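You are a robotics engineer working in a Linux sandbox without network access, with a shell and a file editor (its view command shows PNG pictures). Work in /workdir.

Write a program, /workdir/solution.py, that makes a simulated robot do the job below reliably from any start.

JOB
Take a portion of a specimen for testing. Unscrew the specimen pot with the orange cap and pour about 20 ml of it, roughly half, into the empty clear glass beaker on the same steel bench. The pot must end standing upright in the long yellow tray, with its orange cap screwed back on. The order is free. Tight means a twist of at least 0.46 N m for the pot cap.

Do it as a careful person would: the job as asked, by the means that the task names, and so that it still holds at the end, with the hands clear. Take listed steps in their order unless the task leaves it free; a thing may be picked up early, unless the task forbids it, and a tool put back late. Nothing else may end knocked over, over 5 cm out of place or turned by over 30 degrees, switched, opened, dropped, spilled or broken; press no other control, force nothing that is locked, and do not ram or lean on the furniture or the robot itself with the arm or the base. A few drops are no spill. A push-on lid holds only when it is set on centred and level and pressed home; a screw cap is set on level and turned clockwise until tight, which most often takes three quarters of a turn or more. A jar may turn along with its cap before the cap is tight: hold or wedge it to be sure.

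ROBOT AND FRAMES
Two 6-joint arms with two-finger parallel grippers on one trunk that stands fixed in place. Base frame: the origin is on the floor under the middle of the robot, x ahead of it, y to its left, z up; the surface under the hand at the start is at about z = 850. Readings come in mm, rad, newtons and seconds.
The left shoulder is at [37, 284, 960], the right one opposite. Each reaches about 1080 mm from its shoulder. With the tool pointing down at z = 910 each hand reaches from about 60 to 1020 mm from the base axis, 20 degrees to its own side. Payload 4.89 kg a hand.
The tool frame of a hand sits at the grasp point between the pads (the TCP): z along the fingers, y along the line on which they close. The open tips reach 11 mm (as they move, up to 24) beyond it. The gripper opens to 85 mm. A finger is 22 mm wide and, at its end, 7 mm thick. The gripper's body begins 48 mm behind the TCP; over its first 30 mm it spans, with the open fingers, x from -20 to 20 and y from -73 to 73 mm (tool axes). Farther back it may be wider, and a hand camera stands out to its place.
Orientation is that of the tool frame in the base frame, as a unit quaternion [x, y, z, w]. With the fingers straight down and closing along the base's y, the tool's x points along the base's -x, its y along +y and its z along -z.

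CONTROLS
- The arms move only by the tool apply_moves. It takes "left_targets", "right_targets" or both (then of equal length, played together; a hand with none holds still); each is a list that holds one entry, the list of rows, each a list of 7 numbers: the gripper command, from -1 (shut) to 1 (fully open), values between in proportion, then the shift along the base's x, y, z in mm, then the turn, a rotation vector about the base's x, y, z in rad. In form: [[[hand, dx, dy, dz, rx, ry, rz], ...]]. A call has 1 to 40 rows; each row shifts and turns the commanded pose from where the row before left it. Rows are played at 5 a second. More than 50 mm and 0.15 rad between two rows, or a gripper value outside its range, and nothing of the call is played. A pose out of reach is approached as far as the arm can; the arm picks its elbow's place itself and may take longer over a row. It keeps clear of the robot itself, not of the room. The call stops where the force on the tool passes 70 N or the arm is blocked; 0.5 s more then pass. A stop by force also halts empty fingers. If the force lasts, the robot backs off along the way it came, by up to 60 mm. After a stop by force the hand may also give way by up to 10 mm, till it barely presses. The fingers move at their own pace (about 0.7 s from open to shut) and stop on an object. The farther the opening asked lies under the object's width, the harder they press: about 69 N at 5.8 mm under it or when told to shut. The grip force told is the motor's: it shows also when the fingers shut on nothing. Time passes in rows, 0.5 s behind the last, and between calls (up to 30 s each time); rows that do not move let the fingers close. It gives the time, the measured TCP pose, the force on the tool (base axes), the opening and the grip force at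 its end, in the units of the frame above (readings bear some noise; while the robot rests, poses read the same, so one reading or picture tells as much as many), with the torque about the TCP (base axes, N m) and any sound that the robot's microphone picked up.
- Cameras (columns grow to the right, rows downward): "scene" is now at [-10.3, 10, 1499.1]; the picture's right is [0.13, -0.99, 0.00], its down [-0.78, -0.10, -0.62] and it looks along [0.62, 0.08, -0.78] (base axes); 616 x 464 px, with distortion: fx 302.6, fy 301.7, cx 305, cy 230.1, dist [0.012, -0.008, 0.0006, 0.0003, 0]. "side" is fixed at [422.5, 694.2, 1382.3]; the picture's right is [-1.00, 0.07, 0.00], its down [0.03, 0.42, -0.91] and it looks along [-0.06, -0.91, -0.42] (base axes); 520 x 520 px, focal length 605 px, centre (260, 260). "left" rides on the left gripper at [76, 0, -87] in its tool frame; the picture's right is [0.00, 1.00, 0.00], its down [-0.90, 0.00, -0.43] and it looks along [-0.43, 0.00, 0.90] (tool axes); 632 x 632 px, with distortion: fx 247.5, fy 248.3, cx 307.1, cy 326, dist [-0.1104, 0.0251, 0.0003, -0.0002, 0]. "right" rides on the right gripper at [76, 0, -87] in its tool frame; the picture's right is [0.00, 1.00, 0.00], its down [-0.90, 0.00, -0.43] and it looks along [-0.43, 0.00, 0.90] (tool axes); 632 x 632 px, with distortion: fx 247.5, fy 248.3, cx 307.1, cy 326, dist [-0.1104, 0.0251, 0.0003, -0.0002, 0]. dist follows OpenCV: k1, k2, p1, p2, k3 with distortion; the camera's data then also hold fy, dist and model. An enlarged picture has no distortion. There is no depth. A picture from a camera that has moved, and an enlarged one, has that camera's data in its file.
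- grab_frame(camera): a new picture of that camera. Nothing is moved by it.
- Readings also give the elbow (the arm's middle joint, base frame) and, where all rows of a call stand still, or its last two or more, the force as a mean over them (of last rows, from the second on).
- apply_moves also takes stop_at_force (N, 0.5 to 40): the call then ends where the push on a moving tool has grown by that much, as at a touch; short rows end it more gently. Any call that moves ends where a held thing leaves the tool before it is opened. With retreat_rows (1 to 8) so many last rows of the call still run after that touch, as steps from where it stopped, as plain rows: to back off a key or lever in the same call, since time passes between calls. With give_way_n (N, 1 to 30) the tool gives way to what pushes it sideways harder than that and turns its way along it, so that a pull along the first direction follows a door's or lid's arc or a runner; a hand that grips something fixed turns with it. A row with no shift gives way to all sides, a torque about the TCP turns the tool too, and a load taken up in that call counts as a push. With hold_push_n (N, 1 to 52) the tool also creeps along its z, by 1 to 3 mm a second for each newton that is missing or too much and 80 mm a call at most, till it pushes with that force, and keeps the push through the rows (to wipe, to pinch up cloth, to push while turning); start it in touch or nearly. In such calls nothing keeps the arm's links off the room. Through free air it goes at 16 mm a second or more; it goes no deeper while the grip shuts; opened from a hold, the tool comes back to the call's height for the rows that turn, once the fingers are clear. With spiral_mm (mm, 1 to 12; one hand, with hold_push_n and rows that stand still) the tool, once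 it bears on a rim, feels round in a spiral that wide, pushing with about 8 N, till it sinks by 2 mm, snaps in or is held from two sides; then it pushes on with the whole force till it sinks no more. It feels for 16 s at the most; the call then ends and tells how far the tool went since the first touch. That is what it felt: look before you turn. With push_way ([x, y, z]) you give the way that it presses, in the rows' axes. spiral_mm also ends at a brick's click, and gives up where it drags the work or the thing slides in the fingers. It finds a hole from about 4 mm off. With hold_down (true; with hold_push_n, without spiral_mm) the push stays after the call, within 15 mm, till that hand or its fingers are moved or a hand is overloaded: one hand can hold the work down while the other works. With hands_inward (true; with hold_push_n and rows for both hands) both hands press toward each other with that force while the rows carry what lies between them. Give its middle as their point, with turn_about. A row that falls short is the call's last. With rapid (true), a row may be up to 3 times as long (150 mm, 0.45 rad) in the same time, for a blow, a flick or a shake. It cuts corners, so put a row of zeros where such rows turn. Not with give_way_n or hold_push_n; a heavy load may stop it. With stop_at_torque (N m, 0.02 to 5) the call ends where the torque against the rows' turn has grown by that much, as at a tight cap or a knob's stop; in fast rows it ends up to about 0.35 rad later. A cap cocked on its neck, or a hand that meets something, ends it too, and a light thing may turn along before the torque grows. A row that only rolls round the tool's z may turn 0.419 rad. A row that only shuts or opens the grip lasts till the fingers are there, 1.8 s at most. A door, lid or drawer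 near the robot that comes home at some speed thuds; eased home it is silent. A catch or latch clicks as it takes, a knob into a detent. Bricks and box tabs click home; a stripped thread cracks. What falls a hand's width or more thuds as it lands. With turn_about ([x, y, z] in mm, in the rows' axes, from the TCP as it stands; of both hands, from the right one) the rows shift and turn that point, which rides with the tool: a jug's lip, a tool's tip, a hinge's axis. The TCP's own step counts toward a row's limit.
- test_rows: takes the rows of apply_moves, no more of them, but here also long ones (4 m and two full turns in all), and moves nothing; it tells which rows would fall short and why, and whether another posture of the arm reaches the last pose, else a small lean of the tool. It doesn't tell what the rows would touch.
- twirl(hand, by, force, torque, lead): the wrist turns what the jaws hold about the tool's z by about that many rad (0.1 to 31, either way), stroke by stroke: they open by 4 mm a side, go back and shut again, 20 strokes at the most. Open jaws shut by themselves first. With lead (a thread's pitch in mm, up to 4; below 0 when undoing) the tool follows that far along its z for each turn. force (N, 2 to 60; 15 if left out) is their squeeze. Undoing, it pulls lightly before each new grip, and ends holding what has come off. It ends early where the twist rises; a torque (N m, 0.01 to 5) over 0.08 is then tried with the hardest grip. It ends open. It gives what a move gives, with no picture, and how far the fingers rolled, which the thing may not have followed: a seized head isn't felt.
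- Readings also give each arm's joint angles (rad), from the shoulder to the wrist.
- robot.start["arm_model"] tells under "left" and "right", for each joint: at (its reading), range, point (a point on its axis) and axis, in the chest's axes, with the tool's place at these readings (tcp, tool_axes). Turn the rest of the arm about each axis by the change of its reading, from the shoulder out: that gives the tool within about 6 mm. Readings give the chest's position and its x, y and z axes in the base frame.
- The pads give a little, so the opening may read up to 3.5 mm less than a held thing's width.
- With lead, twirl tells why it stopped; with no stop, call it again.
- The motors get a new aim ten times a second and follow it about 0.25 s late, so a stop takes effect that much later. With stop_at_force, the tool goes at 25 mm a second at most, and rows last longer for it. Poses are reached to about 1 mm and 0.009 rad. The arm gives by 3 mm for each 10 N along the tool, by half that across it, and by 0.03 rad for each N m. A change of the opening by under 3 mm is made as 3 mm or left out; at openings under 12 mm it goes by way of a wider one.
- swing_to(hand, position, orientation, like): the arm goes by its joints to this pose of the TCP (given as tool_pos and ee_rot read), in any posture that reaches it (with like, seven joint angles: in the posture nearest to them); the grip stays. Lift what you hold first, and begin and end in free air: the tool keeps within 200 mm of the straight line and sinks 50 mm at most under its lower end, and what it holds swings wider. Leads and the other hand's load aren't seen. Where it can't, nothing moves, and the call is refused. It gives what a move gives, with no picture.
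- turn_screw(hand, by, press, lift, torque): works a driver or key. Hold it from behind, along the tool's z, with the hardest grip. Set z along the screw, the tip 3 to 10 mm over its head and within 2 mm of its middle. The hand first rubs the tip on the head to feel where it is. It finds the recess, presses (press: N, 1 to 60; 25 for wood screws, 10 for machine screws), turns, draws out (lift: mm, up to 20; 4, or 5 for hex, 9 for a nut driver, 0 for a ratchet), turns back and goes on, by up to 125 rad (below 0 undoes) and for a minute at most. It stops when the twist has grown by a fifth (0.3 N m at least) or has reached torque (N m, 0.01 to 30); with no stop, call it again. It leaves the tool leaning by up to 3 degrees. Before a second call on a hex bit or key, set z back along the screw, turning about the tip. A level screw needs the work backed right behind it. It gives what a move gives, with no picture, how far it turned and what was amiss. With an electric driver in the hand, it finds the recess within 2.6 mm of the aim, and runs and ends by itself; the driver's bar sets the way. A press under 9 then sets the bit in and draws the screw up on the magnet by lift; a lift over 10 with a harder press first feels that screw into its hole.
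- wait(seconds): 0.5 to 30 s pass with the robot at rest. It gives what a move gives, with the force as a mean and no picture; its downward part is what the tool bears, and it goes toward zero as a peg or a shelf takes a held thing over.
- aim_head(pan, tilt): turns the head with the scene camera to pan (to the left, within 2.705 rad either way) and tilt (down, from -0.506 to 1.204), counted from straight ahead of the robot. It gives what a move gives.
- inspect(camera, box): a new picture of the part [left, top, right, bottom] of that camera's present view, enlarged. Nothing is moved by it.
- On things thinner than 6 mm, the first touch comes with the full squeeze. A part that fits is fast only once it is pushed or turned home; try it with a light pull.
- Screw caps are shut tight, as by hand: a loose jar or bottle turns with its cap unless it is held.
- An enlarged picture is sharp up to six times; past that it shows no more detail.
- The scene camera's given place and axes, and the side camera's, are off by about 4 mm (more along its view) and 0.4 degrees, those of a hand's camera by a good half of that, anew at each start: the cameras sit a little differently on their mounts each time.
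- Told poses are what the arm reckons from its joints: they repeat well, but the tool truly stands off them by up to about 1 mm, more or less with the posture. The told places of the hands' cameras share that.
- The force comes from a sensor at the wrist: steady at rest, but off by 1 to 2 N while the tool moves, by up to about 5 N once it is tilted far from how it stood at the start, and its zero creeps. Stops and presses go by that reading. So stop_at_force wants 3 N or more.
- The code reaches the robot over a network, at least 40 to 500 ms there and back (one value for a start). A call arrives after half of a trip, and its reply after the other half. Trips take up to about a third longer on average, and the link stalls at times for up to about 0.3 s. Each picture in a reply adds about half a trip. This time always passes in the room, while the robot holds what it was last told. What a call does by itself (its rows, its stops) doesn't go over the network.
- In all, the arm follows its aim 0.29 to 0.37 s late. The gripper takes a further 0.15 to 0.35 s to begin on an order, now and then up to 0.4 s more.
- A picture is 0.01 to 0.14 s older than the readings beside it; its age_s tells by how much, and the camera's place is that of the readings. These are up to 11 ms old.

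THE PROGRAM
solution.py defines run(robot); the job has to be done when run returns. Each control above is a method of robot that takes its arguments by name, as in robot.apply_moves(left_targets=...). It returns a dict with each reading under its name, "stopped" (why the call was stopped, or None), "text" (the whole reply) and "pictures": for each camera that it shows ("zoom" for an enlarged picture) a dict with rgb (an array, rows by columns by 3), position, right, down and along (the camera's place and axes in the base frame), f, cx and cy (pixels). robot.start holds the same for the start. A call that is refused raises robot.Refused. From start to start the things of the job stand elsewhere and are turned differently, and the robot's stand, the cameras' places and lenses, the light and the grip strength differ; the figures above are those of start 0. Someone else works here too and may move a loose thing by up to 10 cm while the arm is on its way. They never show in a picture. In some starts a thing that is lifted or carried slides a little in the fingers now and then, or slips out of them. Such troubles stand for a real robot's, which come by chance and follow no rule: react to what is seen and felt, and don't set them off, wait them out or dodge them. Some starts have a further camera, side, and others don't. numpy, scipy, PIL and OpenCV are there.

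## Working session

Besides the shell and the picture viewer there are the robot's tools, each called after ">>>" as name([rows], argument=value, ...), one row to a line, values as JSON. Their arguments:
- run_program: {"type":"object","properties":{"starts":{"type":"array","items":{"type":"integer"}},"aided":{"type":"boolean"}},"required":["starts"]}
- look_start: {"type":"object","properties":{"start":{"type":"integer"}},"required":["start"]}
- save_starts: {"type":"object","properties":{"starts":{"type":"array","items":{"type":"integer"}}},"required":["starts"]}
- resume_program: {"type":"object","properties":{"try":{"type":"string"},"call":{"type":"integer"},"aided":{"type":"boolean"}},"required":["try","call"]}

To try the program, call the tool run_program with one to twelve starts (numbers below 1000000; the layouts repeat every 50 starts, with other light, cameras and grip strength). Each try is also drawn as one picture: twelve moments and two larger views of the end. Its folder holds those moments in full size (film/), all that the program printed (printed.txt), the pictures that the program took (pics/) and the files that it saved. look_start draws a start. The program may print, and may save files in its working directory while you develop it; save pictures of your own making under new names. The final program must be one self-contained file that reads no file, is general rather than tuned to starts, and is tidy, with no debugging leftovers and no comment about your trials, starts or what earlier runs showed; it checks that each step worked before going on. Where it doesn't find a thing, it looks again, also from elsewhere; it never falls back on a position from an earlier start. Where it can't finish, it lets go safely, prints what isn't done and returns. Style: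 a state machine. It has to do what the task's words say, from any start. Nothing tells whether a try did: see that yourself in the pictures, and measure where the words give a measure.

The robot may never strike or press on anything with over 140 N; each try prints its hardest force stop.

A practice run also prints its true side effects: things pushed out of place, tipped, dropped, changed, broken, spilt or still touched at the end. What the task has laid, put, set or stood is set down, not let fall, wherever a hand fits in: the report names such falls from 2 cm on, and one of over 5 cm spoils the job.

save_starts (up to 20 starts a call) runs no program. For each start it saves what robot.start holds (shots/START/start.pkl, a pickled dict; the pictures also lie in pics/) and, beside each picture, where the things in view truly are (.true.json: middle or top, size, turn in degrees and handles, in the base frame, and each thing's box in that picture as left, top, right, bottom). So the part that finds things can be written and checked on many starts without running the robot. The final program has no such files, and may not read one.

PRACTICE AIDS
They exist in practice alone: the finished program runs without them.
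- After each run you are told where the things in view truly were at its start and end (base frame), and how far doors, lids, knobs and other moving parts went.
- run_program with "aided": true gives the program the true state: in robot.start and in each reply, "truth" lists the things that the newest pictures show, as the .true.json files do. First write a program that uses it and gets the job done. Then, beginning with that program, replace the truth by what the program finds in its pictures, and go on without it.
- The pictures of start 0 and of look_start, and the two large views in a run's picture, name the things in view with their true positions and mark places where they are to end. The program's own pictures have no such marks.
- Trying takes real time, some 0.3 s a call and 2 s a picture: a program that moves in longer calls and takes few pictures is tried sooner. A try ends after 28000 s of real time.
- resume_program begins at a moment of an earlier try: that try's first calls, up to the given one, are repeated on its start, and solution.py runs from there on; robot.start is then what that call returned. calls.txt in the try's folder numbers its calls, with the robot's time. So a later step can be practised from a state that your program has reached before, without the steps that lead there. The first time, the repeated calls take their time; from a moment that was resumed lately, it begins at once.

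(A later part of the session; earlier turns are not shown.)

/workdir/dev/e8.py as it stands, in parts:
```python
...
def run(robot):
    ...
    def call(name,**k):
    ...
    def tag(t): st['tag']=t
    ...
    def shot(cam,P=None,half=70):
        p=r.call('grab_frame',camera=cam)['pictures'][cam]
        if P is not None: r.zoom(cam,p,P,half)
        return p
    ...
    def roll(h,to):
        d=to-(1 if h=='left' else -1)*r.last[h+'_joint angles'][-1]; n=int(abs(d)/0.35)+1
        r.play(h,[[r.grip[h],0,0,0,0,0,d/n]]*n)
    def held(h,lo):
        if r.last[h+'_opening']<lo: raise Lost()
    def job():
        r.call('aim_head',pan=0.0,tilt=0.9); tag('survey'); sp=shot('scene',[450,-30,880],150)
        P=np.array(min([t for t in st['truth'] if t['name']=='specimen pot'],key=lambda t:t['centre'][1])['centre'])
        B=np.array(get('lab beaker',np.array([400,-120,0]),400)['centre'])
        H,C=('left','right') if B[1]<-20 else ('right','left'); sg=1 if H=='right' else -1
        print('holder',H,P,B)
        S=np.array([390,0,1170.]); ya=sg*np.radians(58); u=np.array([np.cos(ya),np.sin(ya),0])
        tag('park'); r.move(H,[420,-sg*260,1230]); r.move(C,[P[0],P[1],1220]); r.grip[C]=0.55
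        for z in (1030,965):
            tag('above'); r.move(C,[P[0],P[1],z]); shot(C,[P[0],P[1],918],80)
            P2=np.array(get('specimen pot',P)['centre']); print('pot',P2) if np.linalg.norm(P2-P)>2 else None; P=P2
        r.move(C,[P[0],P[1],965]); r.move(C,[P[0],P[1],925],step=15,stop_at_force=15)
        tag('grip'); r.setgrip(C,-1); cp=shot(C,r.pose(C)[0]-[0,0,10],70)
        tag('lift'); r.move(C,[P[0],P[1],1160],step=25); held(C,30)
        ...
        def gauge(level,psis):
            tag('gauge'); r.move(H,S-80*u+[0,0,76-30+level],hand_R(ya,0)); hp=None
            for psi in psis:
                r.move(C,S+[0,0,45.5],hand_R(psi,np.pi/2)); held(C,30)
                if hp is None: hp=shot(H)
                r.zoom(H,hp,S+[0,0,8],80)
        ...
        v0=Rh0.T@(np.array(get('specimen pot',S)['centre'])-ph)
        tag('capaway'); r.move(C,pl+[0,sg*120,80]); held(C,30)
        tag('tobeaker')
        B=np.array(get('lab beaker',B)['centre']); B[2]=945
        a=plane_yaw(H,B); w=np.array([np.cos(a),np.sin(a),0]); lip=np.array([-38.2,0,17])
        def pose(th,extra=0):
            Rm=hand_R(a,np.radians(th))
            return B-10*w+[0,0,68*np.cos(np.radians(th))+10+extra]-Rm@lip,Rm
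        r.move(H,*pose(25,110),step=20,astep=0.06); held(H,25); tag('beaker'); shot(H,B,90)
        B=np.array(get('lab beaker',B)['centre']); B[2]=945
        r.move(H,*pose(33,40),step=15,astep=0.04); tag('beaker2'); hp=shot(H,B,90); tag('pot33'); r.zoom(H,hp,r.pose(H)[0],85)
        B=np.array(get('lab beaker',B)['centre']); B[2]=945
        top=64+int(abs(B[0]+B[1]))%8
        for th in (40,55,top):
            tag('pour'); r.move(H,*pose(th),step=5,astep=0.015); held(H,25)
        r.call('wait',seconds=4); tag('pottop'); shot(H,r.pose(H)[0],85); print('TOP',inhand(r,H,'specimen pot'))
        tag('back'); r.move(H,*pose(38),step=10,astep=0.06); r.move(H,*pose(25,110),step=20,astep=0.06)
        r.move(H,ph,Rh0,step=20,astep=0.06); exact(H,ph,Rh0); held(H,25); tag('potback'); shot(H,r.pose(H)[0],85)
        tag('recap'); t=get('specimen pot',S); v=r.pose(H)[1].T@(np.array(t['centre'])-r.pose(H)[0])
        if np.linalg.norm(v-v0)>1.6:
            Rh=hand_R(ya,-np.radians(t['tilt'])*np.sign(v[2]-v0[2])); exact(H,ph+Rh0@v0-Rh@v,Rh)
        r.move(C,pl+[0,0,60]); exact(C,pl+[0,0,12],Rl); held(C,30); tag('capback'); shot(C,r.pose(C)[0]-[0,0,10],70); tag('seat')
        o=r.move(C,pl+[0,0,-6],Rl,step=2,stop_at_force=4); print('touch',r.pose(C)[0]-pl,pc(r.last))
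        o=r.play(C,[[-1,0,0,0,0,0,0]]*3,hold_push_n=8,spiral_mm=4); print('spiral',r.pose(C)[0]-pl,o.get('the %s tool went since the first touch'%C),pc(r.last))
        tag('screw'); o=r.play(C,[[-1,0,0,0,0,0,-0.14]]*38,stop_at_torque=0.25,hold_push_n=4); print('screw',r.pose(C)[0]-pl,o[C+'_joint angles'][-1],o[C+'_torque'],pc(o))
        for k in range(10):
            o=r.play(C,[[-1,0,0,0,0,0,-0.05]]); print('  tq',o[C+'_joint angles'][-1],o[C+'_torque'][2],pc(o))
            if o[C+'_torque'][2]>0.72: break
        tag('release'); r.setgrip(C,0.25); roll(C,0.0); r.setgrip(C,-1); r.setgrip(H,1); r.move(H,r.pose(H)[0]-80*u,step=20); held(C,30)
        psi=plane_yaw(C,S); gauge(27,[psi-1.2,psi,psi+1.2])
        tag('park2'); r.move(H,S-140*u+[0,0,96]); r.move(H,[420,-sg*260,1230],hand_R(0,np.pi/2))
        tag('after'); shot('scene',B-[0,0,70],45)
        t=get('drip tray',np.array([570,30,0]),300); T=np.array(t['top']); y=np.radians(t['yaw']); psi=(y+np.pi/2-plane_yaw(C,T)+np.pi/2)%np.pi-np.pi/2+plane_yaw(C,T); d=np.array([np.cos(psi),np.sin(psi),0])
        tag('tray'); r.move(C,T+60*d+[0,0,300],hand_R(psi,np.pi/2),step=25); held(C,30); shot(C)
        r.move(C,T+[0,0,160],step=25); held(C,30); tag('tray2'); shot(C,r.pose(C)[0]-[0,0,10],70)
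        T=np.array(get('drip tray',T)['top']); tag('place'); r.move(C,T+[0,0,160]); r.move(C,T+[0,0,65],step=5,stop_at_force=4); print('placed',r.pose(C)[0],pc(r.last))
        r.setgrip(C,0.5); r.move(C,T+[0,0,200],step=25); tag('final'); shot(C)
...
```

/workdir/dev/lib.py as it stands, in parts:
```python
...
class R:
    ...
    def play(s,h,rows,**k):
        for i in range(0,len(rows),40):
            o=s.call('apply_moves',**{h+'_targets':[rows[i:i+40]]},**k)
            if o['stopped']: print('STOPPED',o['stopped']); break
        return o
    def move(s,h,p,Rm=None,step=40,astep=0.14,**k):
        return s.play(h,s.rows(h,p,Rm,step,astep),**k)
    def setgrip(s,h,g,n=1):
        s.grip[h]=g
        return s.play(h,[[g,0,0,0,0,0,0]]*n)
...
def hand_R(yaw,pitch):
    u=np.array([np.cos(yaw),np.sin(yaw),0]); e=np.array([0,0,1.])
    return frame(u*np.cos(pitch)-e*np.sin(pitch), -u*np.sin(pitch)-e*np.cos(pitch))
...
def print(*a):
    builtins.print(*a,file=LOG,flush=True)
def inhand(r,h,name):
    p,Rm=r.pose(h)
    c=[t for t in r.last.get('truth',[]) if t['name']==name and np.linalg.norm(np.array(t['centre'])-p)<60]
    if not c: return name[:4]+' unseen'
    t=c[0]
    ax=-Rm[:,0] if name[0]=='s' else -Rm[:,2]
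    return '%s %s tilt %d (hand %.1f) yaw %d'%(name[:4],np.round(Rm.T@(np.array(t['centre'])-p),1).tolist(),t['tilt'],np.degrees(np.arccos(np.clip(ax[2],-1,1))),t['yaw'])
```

```bash
cd /workdir && python3 - <<'E'
s=open('dev/e8.py').read()
a=s.index("        def pose(th,extra=0):"); b=s.index("        r.move(H,*pose(25,110),step=20,astep=0.06); held")
s=s[:a]+'''        def pose(th,extra=0):
            t=np.radians(th); Rm=hand_R(a,t)
            drop=max(min(68*np.cos(t),(35.5+DL)/np.tan(t)),49*np.cos(t)+6*np.sin(t))
            return B+DL*w+[0,0,drop+7+extra]-Rm@lip,Rm
'''+s[b:]
s=s.replace("        print('holder',H,P,B)","        var=int(B[0])%4; DL,SP,DW=[(6,0.015,4),(6,0.06,1.4),(14,0.03,2.4),(14,0.06,1.4)][var]\n        print('holder',H,P,B,'variant',var)")
a=s.index("        top=64+"); b=s.index("        r.move(H,ph,Rh0,step=20")
s=s[:a]+'''        tag('pour'); r.move(H,*pose(42),step=8,astep=0.03); held(H,25); tag('pot42'); shot(H,r.pose(H)[0],85); shot('scene',B,60)
        def arc(t0,t1,sp):
            n=int(np.ceil(abs(np.radians(t1-t0))/sp)); ps=[pose(t) for t in np.linspace(t0,t1,n+1)]
            return [[-1,*(q[0]-p[0]).tolist(),*Rot.from_matrix(q[1]@p[1].T).as_rotvec().tolist()] for p,q in zip(ps,ps[1:])]
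        tag('pour'); r.play(H,arc(42,71,SP)+[[-1,0,0,0,0,0,0]]*int(DW*5)+(arc(71,42,0.14) if var else [])); held(H,25)
        tag('pottop'); shot(H,r.pose(H)[0],85); print('TOP',inhand(r,H,'specimen pot'))
        tag('back'); r.move(H,*pose(38),step=10,astep=0.06); r.call('wait',seconds=1); r.move(H,*pose(25,110),step=20,astep=0.06)
'''+s[b:]
s=s.replace("o=r.play(C,[[-1,0,0,0,0,0,0]]*3,hold_push_n=8,spiral_mm=4); print","o=r.play(C,[[-1,0,0,0,0,0,0]]*3,hold_push_n=8,spiral_mm=4) if r.pose(C)[0][2]-pl[2]>2 else o; print")
s=s.replace("roll(C,0.0); r.setgrip(C,-1); r.setgrip(H,1)","roll(C,1.5); r.setgrip(C,-1); r.setgrip(H,1)")
s=s.replace("gauge(27,[psi-1.2,psi,psi+1.2])","gauge(27,[psi,psi-1.6])")
s=s.replace("tag('after'); shot('scene',B-[0,0,70],45)","tag('after'); shot('scene',B-[0,0,85]-30*w,50)")
open('dev/e9.py','w').write(s)
E
grep -n "roll(C,0.24)" dev/e9.py | cut -c1-100; cat dev/lib.py dev/e9.py > solution.py; python3 -c "import ast;ast.parse(open('solution.py').read())"
```

```text
72:        r.setgrip(C,0.25); tag('opencap'); roll(C,0.24); shot(C,r.pose(C)[0]-[0,0,10],70); roll(C
```

>>> run_program(starts=[10,11,12,13,14,15,16,17,18,19,20,21], aided=true)

```text
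start 10: the program ran to its end; ended at 147 s after 110 calls; force stops 0; side effects: none; picture: runs/012_start10/film.png
truly, at the start (base frame, mm): specimen pot middle [445.0, 50.0, 884.0], turned 90.0 degrees; lab beaker middle [295.0, -276.0, 897.0], turned 172.0 degrees; drip tray top [603.0, -4.0, 854.0], turned -108.0 degrees; pot cap middle [425.0, 230.0, 915.0], turned 90.0 degrees; wire loop middle [582.0, -222.0, 960.0], turned 90.0 degrees; wire loop middle [581.0, -178.0, 960.0], turned 90.0 degrees; pot cap middle [445.0, 50.0, 915.0], turned 90.0 degrees; incubator switch middle [650.0, -450.0, 1111.0], turned to -0.0 degrees (shut 0.0, open 90.0); specimen pot middle [425.0, 230.0, 884.0], turned 90.0 degrees; tube cap middle [603.0, 366.0, 948.0], turned -66.0 degrees; tube cap middle [567.0, 402.0, 948.0], turned -99.0 degrees; petri dish lid middle [585.0, 215.0, 861.0], turned -65.0 degrees; tube cap middle [567.0, 438.0, 948.0], turned -110.0 degrees; loop stand middle [575.0, -200.0, 872.0], turned -90.0 degrees; chocolate agar dish middle [585.0, 215.0, 857.0], turned -65.0 degrees; sample tube middle [603.0, 366.0, 903.0], turned -66.0 degrees
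truly, at the end (base frame, mm): specimen pot middle [604.0, -4.0, 888.0], turned 87.0 degrees; lab beaker middle [295.0, -276.0, 897.0], turned 172.0 degrees; drip tray top [603.0, -4.0, 854.0], turned -108.0 degrees; pot cap middle [604.0, -4.0, 919.0], turned 136.0 degrees; yellow drip tray middle [603.0, -2.0, 871.0], turned -108.0 degrees; steriliser switch middle [715.0, -20.0, 897.0], turned to 0.0 degrees (shut 0.0, open 90.0); wire loop middle [581.0, -178.0, 960.0], turned 90.0 degrees; loop steriliser middle [770.0, -30.0, 936.0], turned -90.0 degrees; wire loop middle [582.0, -222.0, 960.0], turned 90.0 degrees; loop stand middle [575.0, -200.0, 872.0], turned -90.0 degrees; petri dish lid middle [585.0, 215.0, 861.0], turned -65.0 degrees; chocolate agar dish middle [585.0, 215.0, 857.0], turned -65.0 degrees; block heater switch middle [722.0, 236.0, 911.0], turned to 0.0 degrees (shut 0.0, open 90.0); pot cap middle [425.0, 230.0, 915.0], turned 90.0 degrees; block heater middle [770.0, 200.0, 896.0], turned -90.0 degrees; loop steriliser plug middle [907.0, 10.0, 935.0], turned -90.0 degrees
truly, parts that move: incubator switch turns from 0 (shut) to 90 (open) degrees: -0 at the start, -0 to -0 on the way, -0 at the end; steriliser switch turns from 0 (shut) to 90 (open) degrees: 0 at the start, 0 to 0 on the way, 0 at the end; block heater switch turns from 0 (shut) to 90 (open) degrees: 0 at the start, 0 to 0 on the way, 0 at the end; incubator door turns from 0 (shut) to 110 (open) degrees: 0 at the start, 0 to 0 on the way, 0 at the end

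start 11: the program ran to its end; ended at 159 s after 111 calls; force stops 0; side effects: none; picture: runs/012_start11/film.png
truly, at the start (base frame, mm): specimen pot middle [445.0, 50.0, 884.0], turned 90.0 degrees; lab beaker middle [328.0, -2.0, 897.0], turned 156.0 degrees; drip tray top [596.0, -18.0, 854.0], turned -73.0 degrees; pot cap middle [425.0, 230.0, 915.0], turned 90.0 degrees; pot cap middle [445.0, 50.0, 915.0], turned 90.0 degrees; wire loop middle [581.0, -178.0, 960.0], turned 90.0 degrees; wire loop middle [581.0, -222.0, 960.0], turned 90.0 degrees; specimen pot middle [425.0, 230.0, 884.0], turned 90.0 degrees; incubator switch middle [650.0, -450.0, 1111.0], turned to 0.0 degrees (shut 0.0, open 90.0); tube cap middle [603.0, 366.0, 948.0], turned -66.0 degrees; tube cap middle [567.0, 402.0, 948.0], turned -99.0 degrees; petri dish lid middle [585.0, 215.0, 861.0], turned -65.0 degrees; loop stand middle [575.0, -200.0, 872.0], turned -90.0 degrees; chocolate agar dish middle [585.0, 215.0, 857.0], turned -65.0 degrees; tube cap middle [567.0, 438.0, 948.0], turned -110.0 degrees; sample tube middle [603.0, 366.0, 903.0], turned -66.0 degrees
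truly, at the end (base frame, mm): specimen pot middle [595.0, -18.0, 888.0], turned -48.0 degrees; lab beaker middle [328.0, -2.0, 897.0], turned 156.0 degrees; drip tray top [596.0, -18.0, 854.0], turned -74.0 degrees; pot cap middle [595.0, -18.0, 919.0], turned 7.0 degrees; yellow drip tray middle [596.0, -17.0, 871.0], turned -74.0 degrees; wire loop middle [581.0, -178.0, 960.0], turned 90.0 degrees; steriliser switch middle [715.0, -20.0, 897.0], turned to 0.0 degrees (shut 0.0, open 90.0); wire loop middle [581.0, -222.0, 960.0], turned 90.0 degrees; loop steriliser middle [770.0, -30.0, 936.0], turned -90.0 degrees; loop stand middle [575.0, -200.0, 872.0], turned -90.0 degrees; petri dish lid middle [585.0, 215.0, 861.0], turned -65.0 degrees; chocolate agar dish middle [585.0, 215.0, 857.0], turned -65.0 degrees; block heater switch middle [722.0, 236.0, 911.0], turned to 0.0 degrees (shut 0.0, open 90.0); incubator switch middle [650.0, -450.0, 1111.0], turned to 0.0 degrees (shut 0.0, open 90.0); petri dish lid middle [700.0, -260.0, 861.0], turned -40.0 degrees; loop steriliser plug middle [907.0, 10.0, 935.0], turned -90.0 degrees
truly, parts that move: incubator switch turns from 0 (shut) to 90 (open) degrees: 0 at the start, 0 to 0 on the way, 0 at the end; incubator door turns from 0 (shut) to 110 (open) degrees: 0 at the start, 0 to 0 on the way, 0 at the end; steriliser switch turns from 0 (shut) to 90 (open) degrees: 0 at the start, 0 to 0 on the way, 0 at the end; block heater switch turns from 0 (shut) to 90 (open) degrees: 0 at the start, 0 to 0 on the way, 0 at the end

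start 12: the program ran to its end; ended at 170 s after 112 calls; force stops 0; side effects: none; picture: runs/012_start12/film.png
truly, at the start (base frame, mm): specimen pot middle [445.0, 100.0, 884.0], turned 90.0 degrees; lab beaker middle [362.0, -269.0, 897.0], turned -67.0 degrees; drip tray top [580.0, 40.0, 854.0], turned 90.0 degrees; pot cap middle [445.0, 100.0, 915.0], turned 90.0 degrees; pot cap middle [425.0, 280.0, 915.0], turned 90.0 degrees; wire loop middle [581.0, -128.0, 960.0], turned 90.0 degrees; wire loop middle [581.0, -172.0, 960.0], turned 90.0 degrees; petri dish lid middle [585.0, 265.0, 861.0], turned -65.0 degrees; specimen pot middle [425.0, 280.0, 884.0], turned 90.0 degrees; tube cap middle [603.0, 416.0, 948.0], turned -66.0 degrees; chocolate agar dish middle [585.0, 265.0, 857.0], turned -65.0 degrees; block heater switch middle [722.0, 286.0, 911.0], turned to 0.0 degrees (shut 0.0, open 90.0); incubator switch middle [650.0, -400.0, 1111.0], turned to -0.0 degrees (shut 0.0, open 90.0); yellow drip tray middle [580.0, 38.0, 871.0], turned 90.0 degrees; tube cap middle [567.0, 452.0, 948.0], turned -99.0 degrees; sample tube middle [603.0, 416.0, 903.0], turned -66.0 degrees
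truly, at the end (base frame, mm): specimen pot middle [580.0, 38.0, 888.0], turned 106.0 degrees; lab beaker middle [362.0, -269.0, 897.0], turned -67.0 degrees; drip tray top [580.0, 40.0, 854.0], turned 90.0 degrees; pot cap middle [580.0, 38.0, 919.0], turned 152.0 degrees; yellow drip tray middle [580.0, 39.0, 871.0], turned 90.0 degrees; wire loop middle [581.0, -128.0, 960.0], turned 90.0 degrees; steriliser switch middle [715.0, 30.0, 897.0], turned to 0.0 degrees (shut 0.0, open 90.0); wire loop middle [581.0, -172.0, 960.0], turned 90.0 degrees; loop steriliser middle [770.0, 20.0, 936.0], turned -90.0 degrees; loop stand middle [575.0, -150.0, 872.0], turned -90.0 degrees; petri dish lid middle [585.0, 265.0, 861.0], turned -65.0 degrees; chocolate agar dish middle [585.0, 265.0, 857.0], turned -65.0 degrees; pot cap middle [425.0, 280.0, 915.0], turned 90.0 degrees; block heater switch middle [722.0, 286.0, 911.0], turned to 0.0 degrees (shut 0.0, open 90.0); block heater middle [770.0, 250.0, 896.0], turned -90.0 degrees; specimen pot middle [425.0, 280.0, 884.0], turned 90.0 degrees
truly, parts that move: block heater switch turns from 0 (shut) to 90 (open) degrees: 0 at the start, 0 to 0 on the way, 0 at the end; incubator switch turns from 0 (shut) to 90 (open) degrees: -0 at the start, -0 to -0 on the way, -0 at the end; steriliser switch turns from 0 (shut) to 90 (open) degrees: 0 at the start, 0 to 0 on the way, 0 at the end; incubator door turns from 0 (shut) to 110 (open) degrees: 0 at the start, 0 to 0 on the way, 0 at the end

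start 13: the program ran to its end; ended at 175 s after 112 calls; force stops 0; side effects: none; picture: runs/012_start13/film.png
truly, at the start (base frame, mm): specimen pot middle [395.0, 100.0, 884.0], turned 90.0 degrees; lab beaker middle [422.0, -276.0, 897.0], turned -55.0 degrees; drip tray top [474.0, 26.0, 854.0], turned -3.0 degrees; wire loop middle [531.0, -172.0, 960.0], turned 90.0 degrees; wire loop middle [531.0, -128.0, 960.0], turned 90.0 degrees; pot cap middle [395.0, 100.0, 915.0], turned 90.0 degrees; incubator switch middle [600.0, -400.0, 1111.0], turned to 0.0 degrees (shut 0.0, open 90.0); pot cap middle [375.0, 280.0, 915.0], turned 90.0 degrees; specimen pot middle [375.0, 280.0, 884.0], turned 90.0 degrees; loop stand middle [525.0, -150.0, 872.0], turned -90.0 degrees; petri dish lid middle [535.0, 265.0, 861.0], turned -65.0 degrees; yellow drip tray middle [472.0, 26.0, 871.0], turned -3.0 degrees; tube cap middle [553.0, 416.0, 948.0], turned -66.0 degrees; chocolate agar dish middle [535.0, 265.0, 857.0], turned -65.0 degrees; tube cap middle [517.0, 452.0, 948.0], turned -99.0 degrees; block heater switch middle [672.0, 286.0, 911.0], turned to 0.0 degrees (shut 0.0, open 90.0)
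truly, at the end (base frame, mm): specimen pot middle [475.0, 27.0, 888.0], turned -169.0 degrees; lab beaker middle [422.0, -276.0, 897.0], turned -55.0 degrees; drip tray top [474.0, 26.0, 854.0], turned -3.0 degrees; pot cap middle [475.0, 27.0, 919.0], turned -118.0 degrees; yellow drip tray middle [472.0, 26.0, 871.0], turned -3.0 degrees; wire loop middle [531.0, -128.0, 960.0], turned 90.0 degrees; wire loop middle [531.0, -172.0, 960.0], turned 90.0 degrees; steriliser switch middle [665.0, 30.0, 897.0], turned to 0.0 degrees (shut 0.0, open 90.0); loop stand middle [525.0, -150.0, 872.0], turned -90.0 degrees; loop steriliser middle [720.0, 20.0, 936.0], turned -90.0 degrees; pot cap middle [375.0, 280.0, 915.0], turned 90.0 degrees; petri dish lid middle [535.0, 265.0, 861.0], turned -65.0 degrees; chocolate agar dish middle [535.0, 265.0, 857.0], turned -65.0 degrees; specimen pot middle [375.0, 280.0, 884.0], turned 90.0 degrees; tube cap middle [553.0, 416.0, 948.0], turned -66.0 degrees; petri dish lid middle [650.0, -210.0, 861.0], turned -40.0 degrees
truly, parts that move: incubator switch turns from 0 (shut) to 90 (open) degrees: 0 at the start, 0 to 0 on the way, 0 at the end; block heater switch turns from 0 (shut) to 90 (open) degrees: 0 at the start, 0 to 0 on the way, 0 at the end; steriliser switch turns from 0 (shut) to 90 (open) degrees: 0 at the start, 0 to 0 on the way, 0 at the end; incubator door turns from 0 (shut) to 110 (open) degrees: 0 at the start, 0 to 0 on the way, 0 at the end

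start 14: the program ran to its end; ended at 172 s after 112 calls; force stops 0; side effects: none; picture: runs/012_start14/film.png
truly, at the start (base frame, mm): specimen pot middle [445.0, 100.0, 884.0], turned 90.0 degrees; lab beaker middle [299.0, -90.0, 897.0], turned 81.0 degrees; drip tray top [544.0, -3.0, 854.0], turned 12.0 degrees; pot cap middle [445.0, 100.0, 915.0], turned 90.0 degrees; pot cap middle [425.0, 280.0, 915.0], turned 90.0 degrees; wire loop middle [581.0, -128.0, 960.0], turned 90.0 degrees; wire loop middle [581.0, -172.0, 960.0], turned 90.0 degrees; specimen pot middle [425.0, 280.0, 884.0], turned 90.0 degrees; incubator switch middle [650.0, -400.0, 1111.0], turned to 0.0 degrees (shut 0.0, open 90.0); tube cap middle [603.0, 416.0, 948.0], turned -66.0 degrees; tube cap middle [567.0, 452.0, 948.0], turned -99.0 degrees; petri dish lid middle [585.0, 265.0, 861.0], turned -65.0 degrees; loop stand middle [575.0, -150.0, 872.0], turned -90.0 degrees; yellow drip tray middle [543.0, -3.0, 871.0], turned 12.0 degrees; chocolate agar dish middle [585.0, 265.0, 857.0], turned -65.0 degrees
truly, at the end (base frame, mm): specimen pot middle [543.0, -3.0, 888.0], turned -153.0 degrees; lab beaker middle [299.0, -90.0, 897.0], turned 81.0 degrees; drip tray top [544.0, -3.0, 854.0], turned 12.0 degrees; pot cap middle [543.0, -3.0, 919.0], turned -104.0 degrees; wire loop middle [581.0, -128.0, 960.0], turned 90.0 degrees; yellow drip tray middle [543.0, -3.0, 871.0], turned 12.0 degrees; wire loop middle [581.0, -172.0, 960.0], turned 90.0 degrees; steriliser switch middle [715.0, 30.0, 897.0], turned to 0.0 degrees (shut 0.0, open 90.0); loop stand middle [575.0, -150.0, 872.0], turned -90.0 degrees; loop steriliser middle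 [770.0, 20.0, 936.0], turned -90.0 degrees; pot cap middle [425.0, 280.0, 915.0], turned 90.0 degrees; petri dish lid middle [700.0, -210.0, 861.0], turned -40.0 degrees; purple agar dish middle [700.0, -210.0, 857.0], turned -40.0 degrees; petri dish lid middle [585.0, 265.0, 861.0], turned -65.0 degrees; chocolate agar dish middle [585.0, 265.0, 857.0], turned -65.0 degrees; specimen pot middle [425.0, 280.0, 884.0], turned 90.0 degrees
truly, parts that move: incubator switch turns from 0 (shut) to 90 (open) degrees: 0 at the start, 0 to 0 on the way, 0 at the end; steriliser switch turns from 0 (shut) to 90 (open) degrees: 0 at the start, 0 to 0 on the way, 0 at the end; block heater switch turns from 0 (shut) to 90 (open) degrees: 0 at the start, 0 to 0 on the way, 0 at the end

start 15: the program ran to its end; ended at 15 s after 21 calls; force stops 0; side effects: none; picture: runs/012_start15/film.png
truly, at the start (base frame, mm): specimen pot middle [445.0, 150.0, 884.0], turned 90.0 degrees; lab beaker middle [417.0, -213.0, 897.0], turned 52.0 degrees; drip tray top [591.0, 102.0, 854.0], turned 72.0 degrees; wire loop middle [581.0, -78.0, 960.0], turned 90.0 degrees; wire loop middle [581.0, -122.0, 960.0], turned 90.0 degrees; pot cap middle [445.0, 150.0, 915.0], turned 90.0 degrees; pot cap middle [425.0, 330.0, 915.0], turned 90.0 degrees; loop stand middle [575.0, -100.0, 872.0], turned -90.0 degrees; incubator switch middle [650.0, -350.0, 1111.0], turned to 0.0 degrees (shut 0.0, open 90.0); specimen pot middle [425.0, 330.0, 884.0], turned 90.0 degrees; yellow drip tray middle [591.0, 101.0, 871.0], turned 72.0 degrees; tube cap middle [603.0, 466.0, 948.0], turned -66.0 degrees
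truly, at the end (base frame, mm): specimen pot middle [445.0, 150.0, 884.0], turned 90.0 degrees; lab beaker middle [417.0, -213.0, 897.0], turned 52.0 degrees; drip tray top [591.0, 102.0, 854.0], turned 72.0 degrees; pot cap middle [445.0, 150.0, 915.0], turned 90.0 degrees; pot cap middle [425.0, 330.0, 915.0], turned 90.0 degrees; specimen pot middle [425.0, 330.0, 884.0], turned 90.0 degrees; yellow drip tray middle [591.0, 101.0, 871.0], turned 72.0 degrees; wire loop middle [581.0, -78.0, 960.0], turned 90.0 degrees; petri dish lid middle [585.0, 315.0, 861.0], turned -65.0 degrees; wire loop middle [581.0, -122.0, 960.0], turned 90.0 degrees; chocolate agar dish middle [585.0, 315.0, 857.0], turned -65.0 degrees; steriliser switch middle [715.0, 80.0, 897.0], turned to 0.0 degrees (shut 0.0, open 90.0); tube cap middle [603.0, 466.0, 948.0], turned -66.0 degrees; tube cap middle [567.0, 502.0, 948.0], turned -99.0 degrees; loop stand middle [575.0, -100.0, 872.0], turned -90.0 degrees; block heater switch middle [722.0, 336.0, 911.0], turned to 0.0 degrees (shut 0.0, open 90.0)
truly, parts that move: incubator switch turns from 0 (shut) to 90 (open) degrees: 0 at the start, 0 to 0 on the way, 0 at the end; steriliser switch turns from 0 (shut) to 90 (open) degrees: 0 at the start, 0 to 0 on the way, 0 at the end; block heater switch turns from 0 (shut) to 90 (open) degrees: 0 at the start, 0 to 0 on the way, 0 at the end

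start 16: the program ran to its end; ended at 155 s after 112 calls; force stops 0; side effects: none; picture: runs/012_start16/film.png
truly, at the start (base frame, mm): specimen pot middle [495.0, 50.0, 884.0], turned 90.0 degrees; lab beaker middle [489.0, -312.0, 897.0], turned 64.0 degrees; drip tray top [630.0, -10.0, 854.0], turned 90.0 degrees; wire loop middle [631.0, -178.0, 960.0], turned 90.0 degrees; wire loop middle [631.0, -222.0, 960.0], turned 90.0 degrees; pot cap middle [495.0, 50.0, 915.0], turned 90.0 degrees; pot cap middle [475.0, 230.0, 915.0], turned 90.0 degrees; incubator switch middle [700.0, -450.0, 1111.0], turned to 0.0 degrees (shut 0.0, open 90.0); loop stand middle [625.0, -200.0, 872.0], turned -90.0 degrees; specimen pot middle [475.0, 230.0, 884.0], turned 90.0 degrees; yellow drip tray middle [630.0, -12.0, 871.0], turned 90.0 degrees
truly, at the end (base frame, mm): specimen pot middle [630.0, -9.0, 888.0], turned 72.0 degrees; lab beaker middle [489.0, -312.0, 897.0], turned 64.0 degrees; drip tray top [630.0, -10.0, 854.0], turned 90.0 degrees; pot cap middle [630.0, -9.0, 919.0], turned 148.0 degrees; yellow drip tray middle [630.0, -11.0, 871.0], turned 90.0 degrees; wire loop middle [631.0, -178.0, 960.0], turned 90.0 degrees; steriliser switch middle [765.0, -20.0, 897.0], turned to 0.0 degrees (shut 0.0, open 90.0); wire loop middle [631.0, -222.0, 960.0], turned 90.0 degrees; loop steriliser middle [820.0, -30.0, 936.0], turned -90.0 degrees; loop stand middle [625.0, -200.0, 872.0], turned -90.0 degrees; petri dish lid middle [635.0, 215.0, 861.0], turned -65.0 degrees; chocolate agar dish middle [635.0, 215.0, 857.0], turned -65.0 degrees; pot cap middle [475.0, 230.0, 915.0], turned 90.0 degrees; block heater switch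 middle [772.0, 236.0, 911.0], turned to 0.0 degrees (shut 0.0, open 90.0); specimen pot middle [475.0, 230.0, 884.0], turned 90.0 degrees; block heater middle [820.0, 200.0, 896.0], turned -90.0 degrees
truly, parts that move: incubator switch turns from 0 (shut) to 90 (open) degrees: 0 at the start, 0 to 0 on the way, 0 at the end; steriliser switch turns from 0 (shut) to 90 (open) degrees: 0 at the start, 0 to 0 on the way, 0 at the end; block heater switch turns from 0 (shut) to 90 (open) degrees: 0 at the start, 0 to 0 on the way, 0 at the end; incubator door turns from 0 (shut) to 110 (open) degrees: 0 at the start, 0 to 0 on the way, 0 at the end

start 17: the program ran to its end; ended at 144 s after 109 calls; force stops 0; side effects: none; picture: runs/012_start17/film.png
truly, at the start (base frame, mm): specimen pot middle [445.0, 150.0, 884.0], turned 90.0 degrees; lab beaker middle [386.0, 57.0, 897.0], turned 150.0 degrees; drip tray top [580.0, 90.0, 854.0], turned 90.0 degrees; wire loop middle [581.0, -122.0, 960.0], turned 90.0 degrees; wire loop middle [581.0, -78.0, 960.0], turned 90.0 degrees; incubator switch middle [650.0, -350.0, 1111.0], turned to 0.0 degrees (shut 0.0, open 90.0); pot cap middle [425.0, 330.0, 915.0], turned 90.0 degrees; loop stand middle [575.0, -100.0, 872.0], turned -90.0 degrees; tube cap middle [603.0, 466.0, 948.0], turned -66.0 degrees; tube cap middle [567.0, 502.0, 948.0], turned -99.0 degrees; specimen pot middle [425.0, 330.0, 884.0], turned 90.0 degrees; pot cap middle [445.0, 150.0, 915.0], turned 90.0 degrees; tube cap middle [567.0, 538.0, 948.0], turned -110.0 degrees; tube cap middle [603.0, 538.0, 948.0], turned -77.0 degrees; yellow drip tray middle [580.0, 88.0, 871.0], turned 90.0 degrees; sample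 tube middle [603.0, 466.0, 903.0], turned -66.0 degrees
truly, at the end (base frame, mm): specimen pot middle [581.0, 90.0, 888.0], turned -64.0 degrees; lab beaker middle [386.0, 57.0, 897.0], turned 150.0 degrees; drip tray top [580.0, 90.0, 854.0], turned 90.0 degrees; pot cap middle [581.0, 90.0, 919.0], turned -11.0 degrees; yellow drip tray middle [580.0, 88.0, 871.0], turned 90.0 degrees; wire loop middle [581.0, -78.0, 960.0], turned 90.0 degrees; steriliser switch middle [715.0, 80.0, 897.0], turned to 0.0 degrees (shut 0.0, open 90.0); wire loop middle [581.0, -122.0, 960.0], turned 90.0 degrees; loop steriliser middle [770.0, 70.0, 936.0], turned -90.0 degrees; loop stand middle [575.0, -100.0, 872.0], turned -90.0 degrees; incubator switch middle [650.0, -350.0, 1111.0], turned to 0.0 degrees (shut 0.0, open 90.0); petri dish lid middle [585.0, 315.0, 861.0], turned -65.0 degrees; chocolate agar dish middle [585.0, 315.0, 857.0], turned -65.0 degrees; pot cap middle [425.0, 330.0, 915.0], turned 90.0 degrees; block heater switch middle [722.0, 336.0, 911.0], turned to 0.0 degrees (shut 0.0, open 90.0); block heater middle [770.0, 300.0, 896.0], turned -90.0 degrees
truly, parts that move: incubator switch turns from 0 (shut) to 90 (open) degrees: 0 at the start, 0 to 0 on the way, 0 at the end; incubator door turns from 0 (shut) to 110 (open) degrees: 0 at the start, 0 to 0 on the way, 0 at the end; steriliser switch turns from 0 (shut) to 90 (open) degrees: 0 at the start, 0 to 0 on the way, 0 at the end; block heater switch turns from 0 (shut) to 90 (open) degrees: 0 at the start, 0 to 0 on the way, 0 at the end

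start 18: the program ran to its end; ended at 164 s after 111 calls; force stops 0; side effects: none; picture: runs/012_start18/film.png
truly, at the start (base frame, mm): specimen pot middle [445.0, 100.0, 884.0], turned 90.0 degrees; lab beaker middle [308.0, 7.0, 897.0], turned 116.0 degrees; drip tray top [551.0, 30.0, 854.0], turned -99.0 degrees; pot cap middle [425.0, 280.0, 915.0], turned 90.0 degrees; tube cap middle [603.0, 416.0, 948.0], turned -66.0 degrees; tube cap middle [567.0, 452.0, 948.0], turned -99.0 degrees; wire loop middle [581.0, -128.0, 960.0], turned 90.0 degrees; wire loop middle [581.0, -172.0, 960.0], turned 90.0 degrees; specimen pot middle [425.0, 280.0, 884.0], turned 90.0 degrees; tube cap middle [567.0, 488.0, 948.0], turned -110.0 degrees; tube cap middle [603.0, 488.0, 948.0], turned -77.0 degrees; pot cap middle [445.0, 100.0, 915.0], turned 90.0 degrees; sample tube middle [603.0, 416.0, 903.0], turned -66.0 degrees; incubator switch middle [650.0, -400.0, 1111.0], turned to 0.0 degrees (shut 0.0, open 90.0); sample tube middle [567.0, 452.0, 903.0], turned -99.0 degrees; petri dish lid middle [585.0, 265.0, 861.0], turned -65.0 degrees
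truly, at the end (base frame, mm): specimen pot middle [551.0, 28.0, 888.0], turned -73.0 degrees; lab beaker middle [308.0, 7.0, 897.0], turned 116.0 degrees; drip tray top [551.0, 30.0, 854.0], turned -99.0 degrees; pot cap middle [551.0, 28.0, 919.0], turned -21.0 degrees; yellow drip tray middle [551.0, 32.0, 871.0], turned -99.0 degrees; wire loop middle [581.0, -128.0, 960.0], turned 90.0 degrees; steriliser switch middle [715.0, 30.0, 897.0], turned to 0.0 degrees (shut 0.0, open 90.0); wire loop middle [581.0, -172.0, 960.0], turned 90.0 degrees; loop stand middle [575.0, -150.0, 872.0], turned -90.0 degrees; loop steriliser middle [770.0, 20.0, 936.0], turned -90.0 degrees; incubator switch middle [650.0, -400.0, 1111.0], turned to 0.0 degrees (shut 0.0, open 90.0); petri dish lid middle [585.0, 265.0, 861.0], turned -65.0 degrees; chocolate agar dish middle [585.0, 265.0, 857.0], turned -65.0 degrees; pot cap middle [425.0, 280.0, 915.0], turned 90.0 degrees; specimen pot middle [425.0, 280.0, 884.0], turned 90.0 degrees; block heater switch middle [722.0, 286.0, 911.0], turned to 0.0 degrees (shut 0.0, open 90.0)
truly, parts that move: incubator switch turns from 0 (shut) to 90 (open) degrees: 0 at the start, 0 to 0 on the way, 0 at the end; incubator door turns from 0 (shut) to 110 (open) degrees: 0 at the start, 0 to 0 on the way, 0 at the end; steriliser switch turns from 0 (shut) to 90 (open) degrees: 0 at the start, 0 to 0 on the way, 0 at the end; block heater switch turns from 0 (shut) to 90 (open) degrees: 0 at the start, 0 to 0 on the way, 0 at the end

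start 19: the program ran to its end; ended at 172 s after 109 calls; force stops 0; side effects: none; picture: runs/012_start19/film.png
truly, at the start (base frame, mm): specimen pot middle [445.0, 100.0, 884.0], turned 90.0 degrees; lab beaker middle [311.0, -80.0, 897.0], turned -19.0 degrees; drip tray top [579.0, 31.0, 854.0], turned -90.0 degrees; pot cap middle [425.0, 280.0, 915.0], turned 90.0 degrees; tube cap middle [603.0, 416.0, 948.0], turned -66.0 degrees; tube cap middle [567.0, 452.0, 948.0], turned -99.0 degrees; specimen pot middle [425.0, 280.0, 884.0], turned 90.0 degrees; wire loop middle [581.0, -172.0, 960.0], turned 90.0 degrees; wire loop middle [581.0, -128.0, 960.0], turned 90.0 degrees; tube cap middle [567.0, 488.0, 948.0], turned -110.0 degrees; tube cap middle [603.0, 488.0, 948.0], turned -77.0 degrees; sample tube middle [603.0, 416.0, 903.0], turned -66.0 degrees; incubator switch middle [650.0, -400.0, 1111.0], turned to 0.0 degrees (shut 0.0, open 90.0); pot cap middle [445.0, 100.0, 915.0], turned 90.0 degrees; sample tube middle [567.0, 452.0, 903.0], turned -99.0 degrees; petri dish lid middle [585.0, 265.0, 861.0], turned -65.0 degrees
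truly, at the end (base frame, mm): specimen pot middle [580.0, 31.0, 888.0], turned 105.0 degrees; lab beaker middle [311.0, -80.0, 897.0], turned -19.0 degrees; drip tray top [579.0, 31.0, 854.0], turned -90.0 degrees; pot cap middle [580.0, 31.0, 919.0], turned 154.0 degrees; yellow drip tray middle [579.0, 33.0, 871.0], turned -90.0 degrees; wire loop middle [581.0, -128.0, 960.0], turned 90.0 degrees; steriliser switch middle [715.0, 30.0, 897.0], turned to 0.0 degrees (shut 0.0, open 90.0); wire loop middle [581.0, -172.0, 960.0], turned 90.0 degrees; loop stand middle [575.0, -150.0, 872.0], turned -90.0 degrees; loop steriliser middle [770.0, 20.0, 936.0], turned -90.0 degrees; petri dish lid middle [585.0, 265.0, 861.0], turned -65.0 degrees; chocolate agar dish middle [585.0, 265.0, 857.0], turned -65.0 degrees; pot cap middle [425.0, 280.0, 915.0], turned 90.0 degrees; block heater switch middle [722.0, 286.0, 911.0], turned to 0.0 degrees (shut 0.0, open 90.0); petri dish lid middle [700.0, -210.0, 861.0], turned -40.0 degrees; purple agar dish middle [700.0, -210.0, 857.0], turned -40.0 degrees
truly, parts that move: incubator switch turns from 0 (shut) to 90 (open) degrees: 0 at the start, 0 to 0 on the way, 0 at the end; steriliser switch turns from 0 (shut) to 90 (open) degrees: 0 at the start, 0 to 0 on the way, 0 at the end; block heater switch turns from 0 (shut) to 90 (open) degrees: 0 at the start, 0 to 0 on the way, 0 at the end

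start 20: the program ran to its end; ended at 139 s after 109 calls; force stops 0; side effects: none; picture: runs/012_start20/film.png
truly, at the start (base frame, mm): specimen pot middle [495.0, 100.0, 884.0], turned 90.0 degrees; lab beaker middle [511.0, -201.0, 897.0], turned -143.0 degrees; drip tray top [579.0, 13.0, 854.0], turned 169.0 degrees; pot cap middle [475.0, 280.0, 915.0], turned 90.0 degrees; wire loop middle [631.0, -172.0, 960.0], turned 90.0 degrees; incubator switch middle [700.0, -400.0, 1111.0], turned to 0.0 degrees (shut 0.0, open 90.0); pot cap middle [495.0, 100.0, 915.0], turned 90.0 degrees; wire loop middle [631.0, -128.0, 960.0], turned 90.0 degrees; specimen pot middle [475.0, 280.0, 884.0], turned 90.0 degrees; tube cap middle [653.0, 416.0, 948.0], turned -66.0 degrees; petri dish lid middle [635.0, 265.0, 861.0], turned -65.0 degrees; loop stand middle [625.0, -150.0, 872.0], turned -90.0 degrees; tube cap middle [617.0, 452.0, 948.0], turned -99.0 degrees; chocolate agar dish middle [635.0, 265.0, 857.0], turned -65.0 degrees; sample tube middle [653.0, 416.0, 903.0], turned -66.0 degrees; tube cap middle [617.0, 488.0, 948.0], turned -110.0 degrees
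truly, at the end (base frame, mm): specimen pot middle [579.0, 13.0, 888.0], turned -177.0 degrees; lab beaker middle [511.0, -201.0, 897.0], turned -143.0 degrees; drip tray top [579.0, 13.0, 854.0], turned 169.0 degrees; pot cap middle [579.0, 13.0, 919.0], turned -126.0 degrees; wire loop middle [631.0, -128.0, 960.0], turned 90.0 degrees; yellow drip tray middle [580.0, 13.0, 871.0], turned 169.0 degrees; wire loop middle [631.0, -172.0, 960.0], turned 90.0 degrees; steriliser switch middle [765.0, 30.0, 897.0], turned to 0.0 degrees (shut 0.0, open 90.0); loop stand middle [625.0, -150.0, 872.0], turned -90.0 degrees; loop steriliser middle [820.0, 20.0, 936.0], turned -90.0 degrees; pot cap middle [475.0, 280.0, 915.0], turned 90.0 degrees; petri dish lid middle [635.0, 265.0, 861.0], turned -65.0 degrees; chocolate agar dish middle [635.0, 265.0, 857.0], turned -65.0 degrees; specimen pot middle [475.0, 280.0, 884.0], turned 90.0 degrees; petri dish lid middle [750.0, -210.0, 861.0], turned -40.0 degrees; purple agar dish middle [750.0, -210.0, 857.0], turned -40.0 degrees
truly, parts that move: incubator switch turns from 0 (shut) to 90 (open) degrees: 0 at the start, 0 to 0 on the way, 0 at the end; incubator door turns from 0 (shut) to 110 (open) degrees: 0 at the start, 0 to 0 on the way, 0 at the end; steriliser switch turns from 0 (shut) to 90 (open) degrees: 0 at the start, 0 to 0 on the way, 0 at the end; block heater switch turns from 0 (shut) to 90 (open) degrees: 0 at the start, 0 to 0 on the way, 0 at the end

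start 21: the program ran to its end; ended at 151 s after 110 calls; force stops 0; side effects: none; picture: runs/012_start21/film.png
truly, at the start (base frame, mm): specimen pot middle [445.0, 100.0, 884.0], turned 90.0 degrees; lab beaker middle [356.0, 102.0, 897.0], turned 97.0 degrees; drip tray top [685.0, 124.0, 854.0], turned 174.0 degrees; wire loop middle [581.0, -128.0, 960.0], turned 90.0 degrees; wire loop middle [581.0, -172.0, 960.0], turned 90.0 degrees; pot cap middle [445.0, 100.0, 915.0], turned 90.0 degrees; pot cap middle [425.0, 280.0, 915.0], turned 90.0 degrees; loop stand middle [575.0, -150.0, 872.0], turned -90.0 degrees; tube cap middle [603.0, 416.0, 948.0], turned -66.0 degrees; tube cap middle [567.0, 452.0, 948.0], turned -99.0 degrees; tube cap middle [567.0, 488.0, 948.0], turned -110.0 degrees; specimen pot middle [425.0, 280.0, 884.0], turned 90.0 degrees; tube cap middle [603.0, 488.0, 948.0], turned -77.0 degrees; steriliser switch middle [715.0, 30.0, 897.0], turned to 0.0 degrees (shut 0.0, open 90.0); sample tube middle [603.0, 416.0, 903.0], turned -66.0 degrees; sample tube middle [567.0, 452.0, 903.0], turned -99.0 degrees
truly, at the end (base frame, mm): specimen pot middle [685.0, 122.0, 888.0], turned -159.0 degrees; lab beaker middle [356.0, 102.0, 897.0], turned 97.0 degrees; drip tray top [685.0, 124.0, 854.0], turned 174.0 degrees; pot cap middle [685.0, 122.0, 919.0], turned -106.0 degrees; steriliser switch middle [715.0, 30.0, 897.0], turned to 0.0 degrees (shut 0.0, open 90.0); yellow drip tray middle [687.0, 124.0, 871.0], turned 174.0 degrees; loop steriliser middle [770.0, 20.0, 936.0], turned -90.0 degrees; block heater switch middle [722.0, 286.0, 911.0], turned to 0.0 degrees (shut 0.0, open 90.0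); block heater middle [770.0, 250.0, 896.0], turned -90.0 degrees; loop steriliser plug middle [907.0, 60.0, 935.0], turned -90.0 degrees; petri dish lid middle [585.0, 265.0, 861.0], turned -65.0 degrees; chocolate agar dish middle [585.0, 265.0, 857.0], turned -65.0 degrees; loop steriliser cord middle [878.0, 49.0, 867.0]; wire loop middle [581.0, -128.0, 960.0], turned 90.0 degrees; incubator switch middle [650.0, -400.0, 1111.0], turned to 0.0 degrees (shut 0.0, open 90.0); block heater plug middle [907.0, 290.0, 935.0], turned -90.0 degrees
truly, parts that move: steriliser switch turns from 0 (shut) to 90 (open) degrees: 0 at the start, 0 to 0 on the way, 0 at the end; incubator switch turns from 0 (shut) to 90 (open) degrees: 0 at the start, 0 to 0 on the way, 0 at the end; incubator door turns from 0 (shut) to 110 (open) degrees: 0 at the start, 0 to 0 on the way, 0 at the end; block heater switch turns from 0 (shut) to 90 (open) degrees: 0 at the start, 0 to 0 on the way, 0 at the end
```

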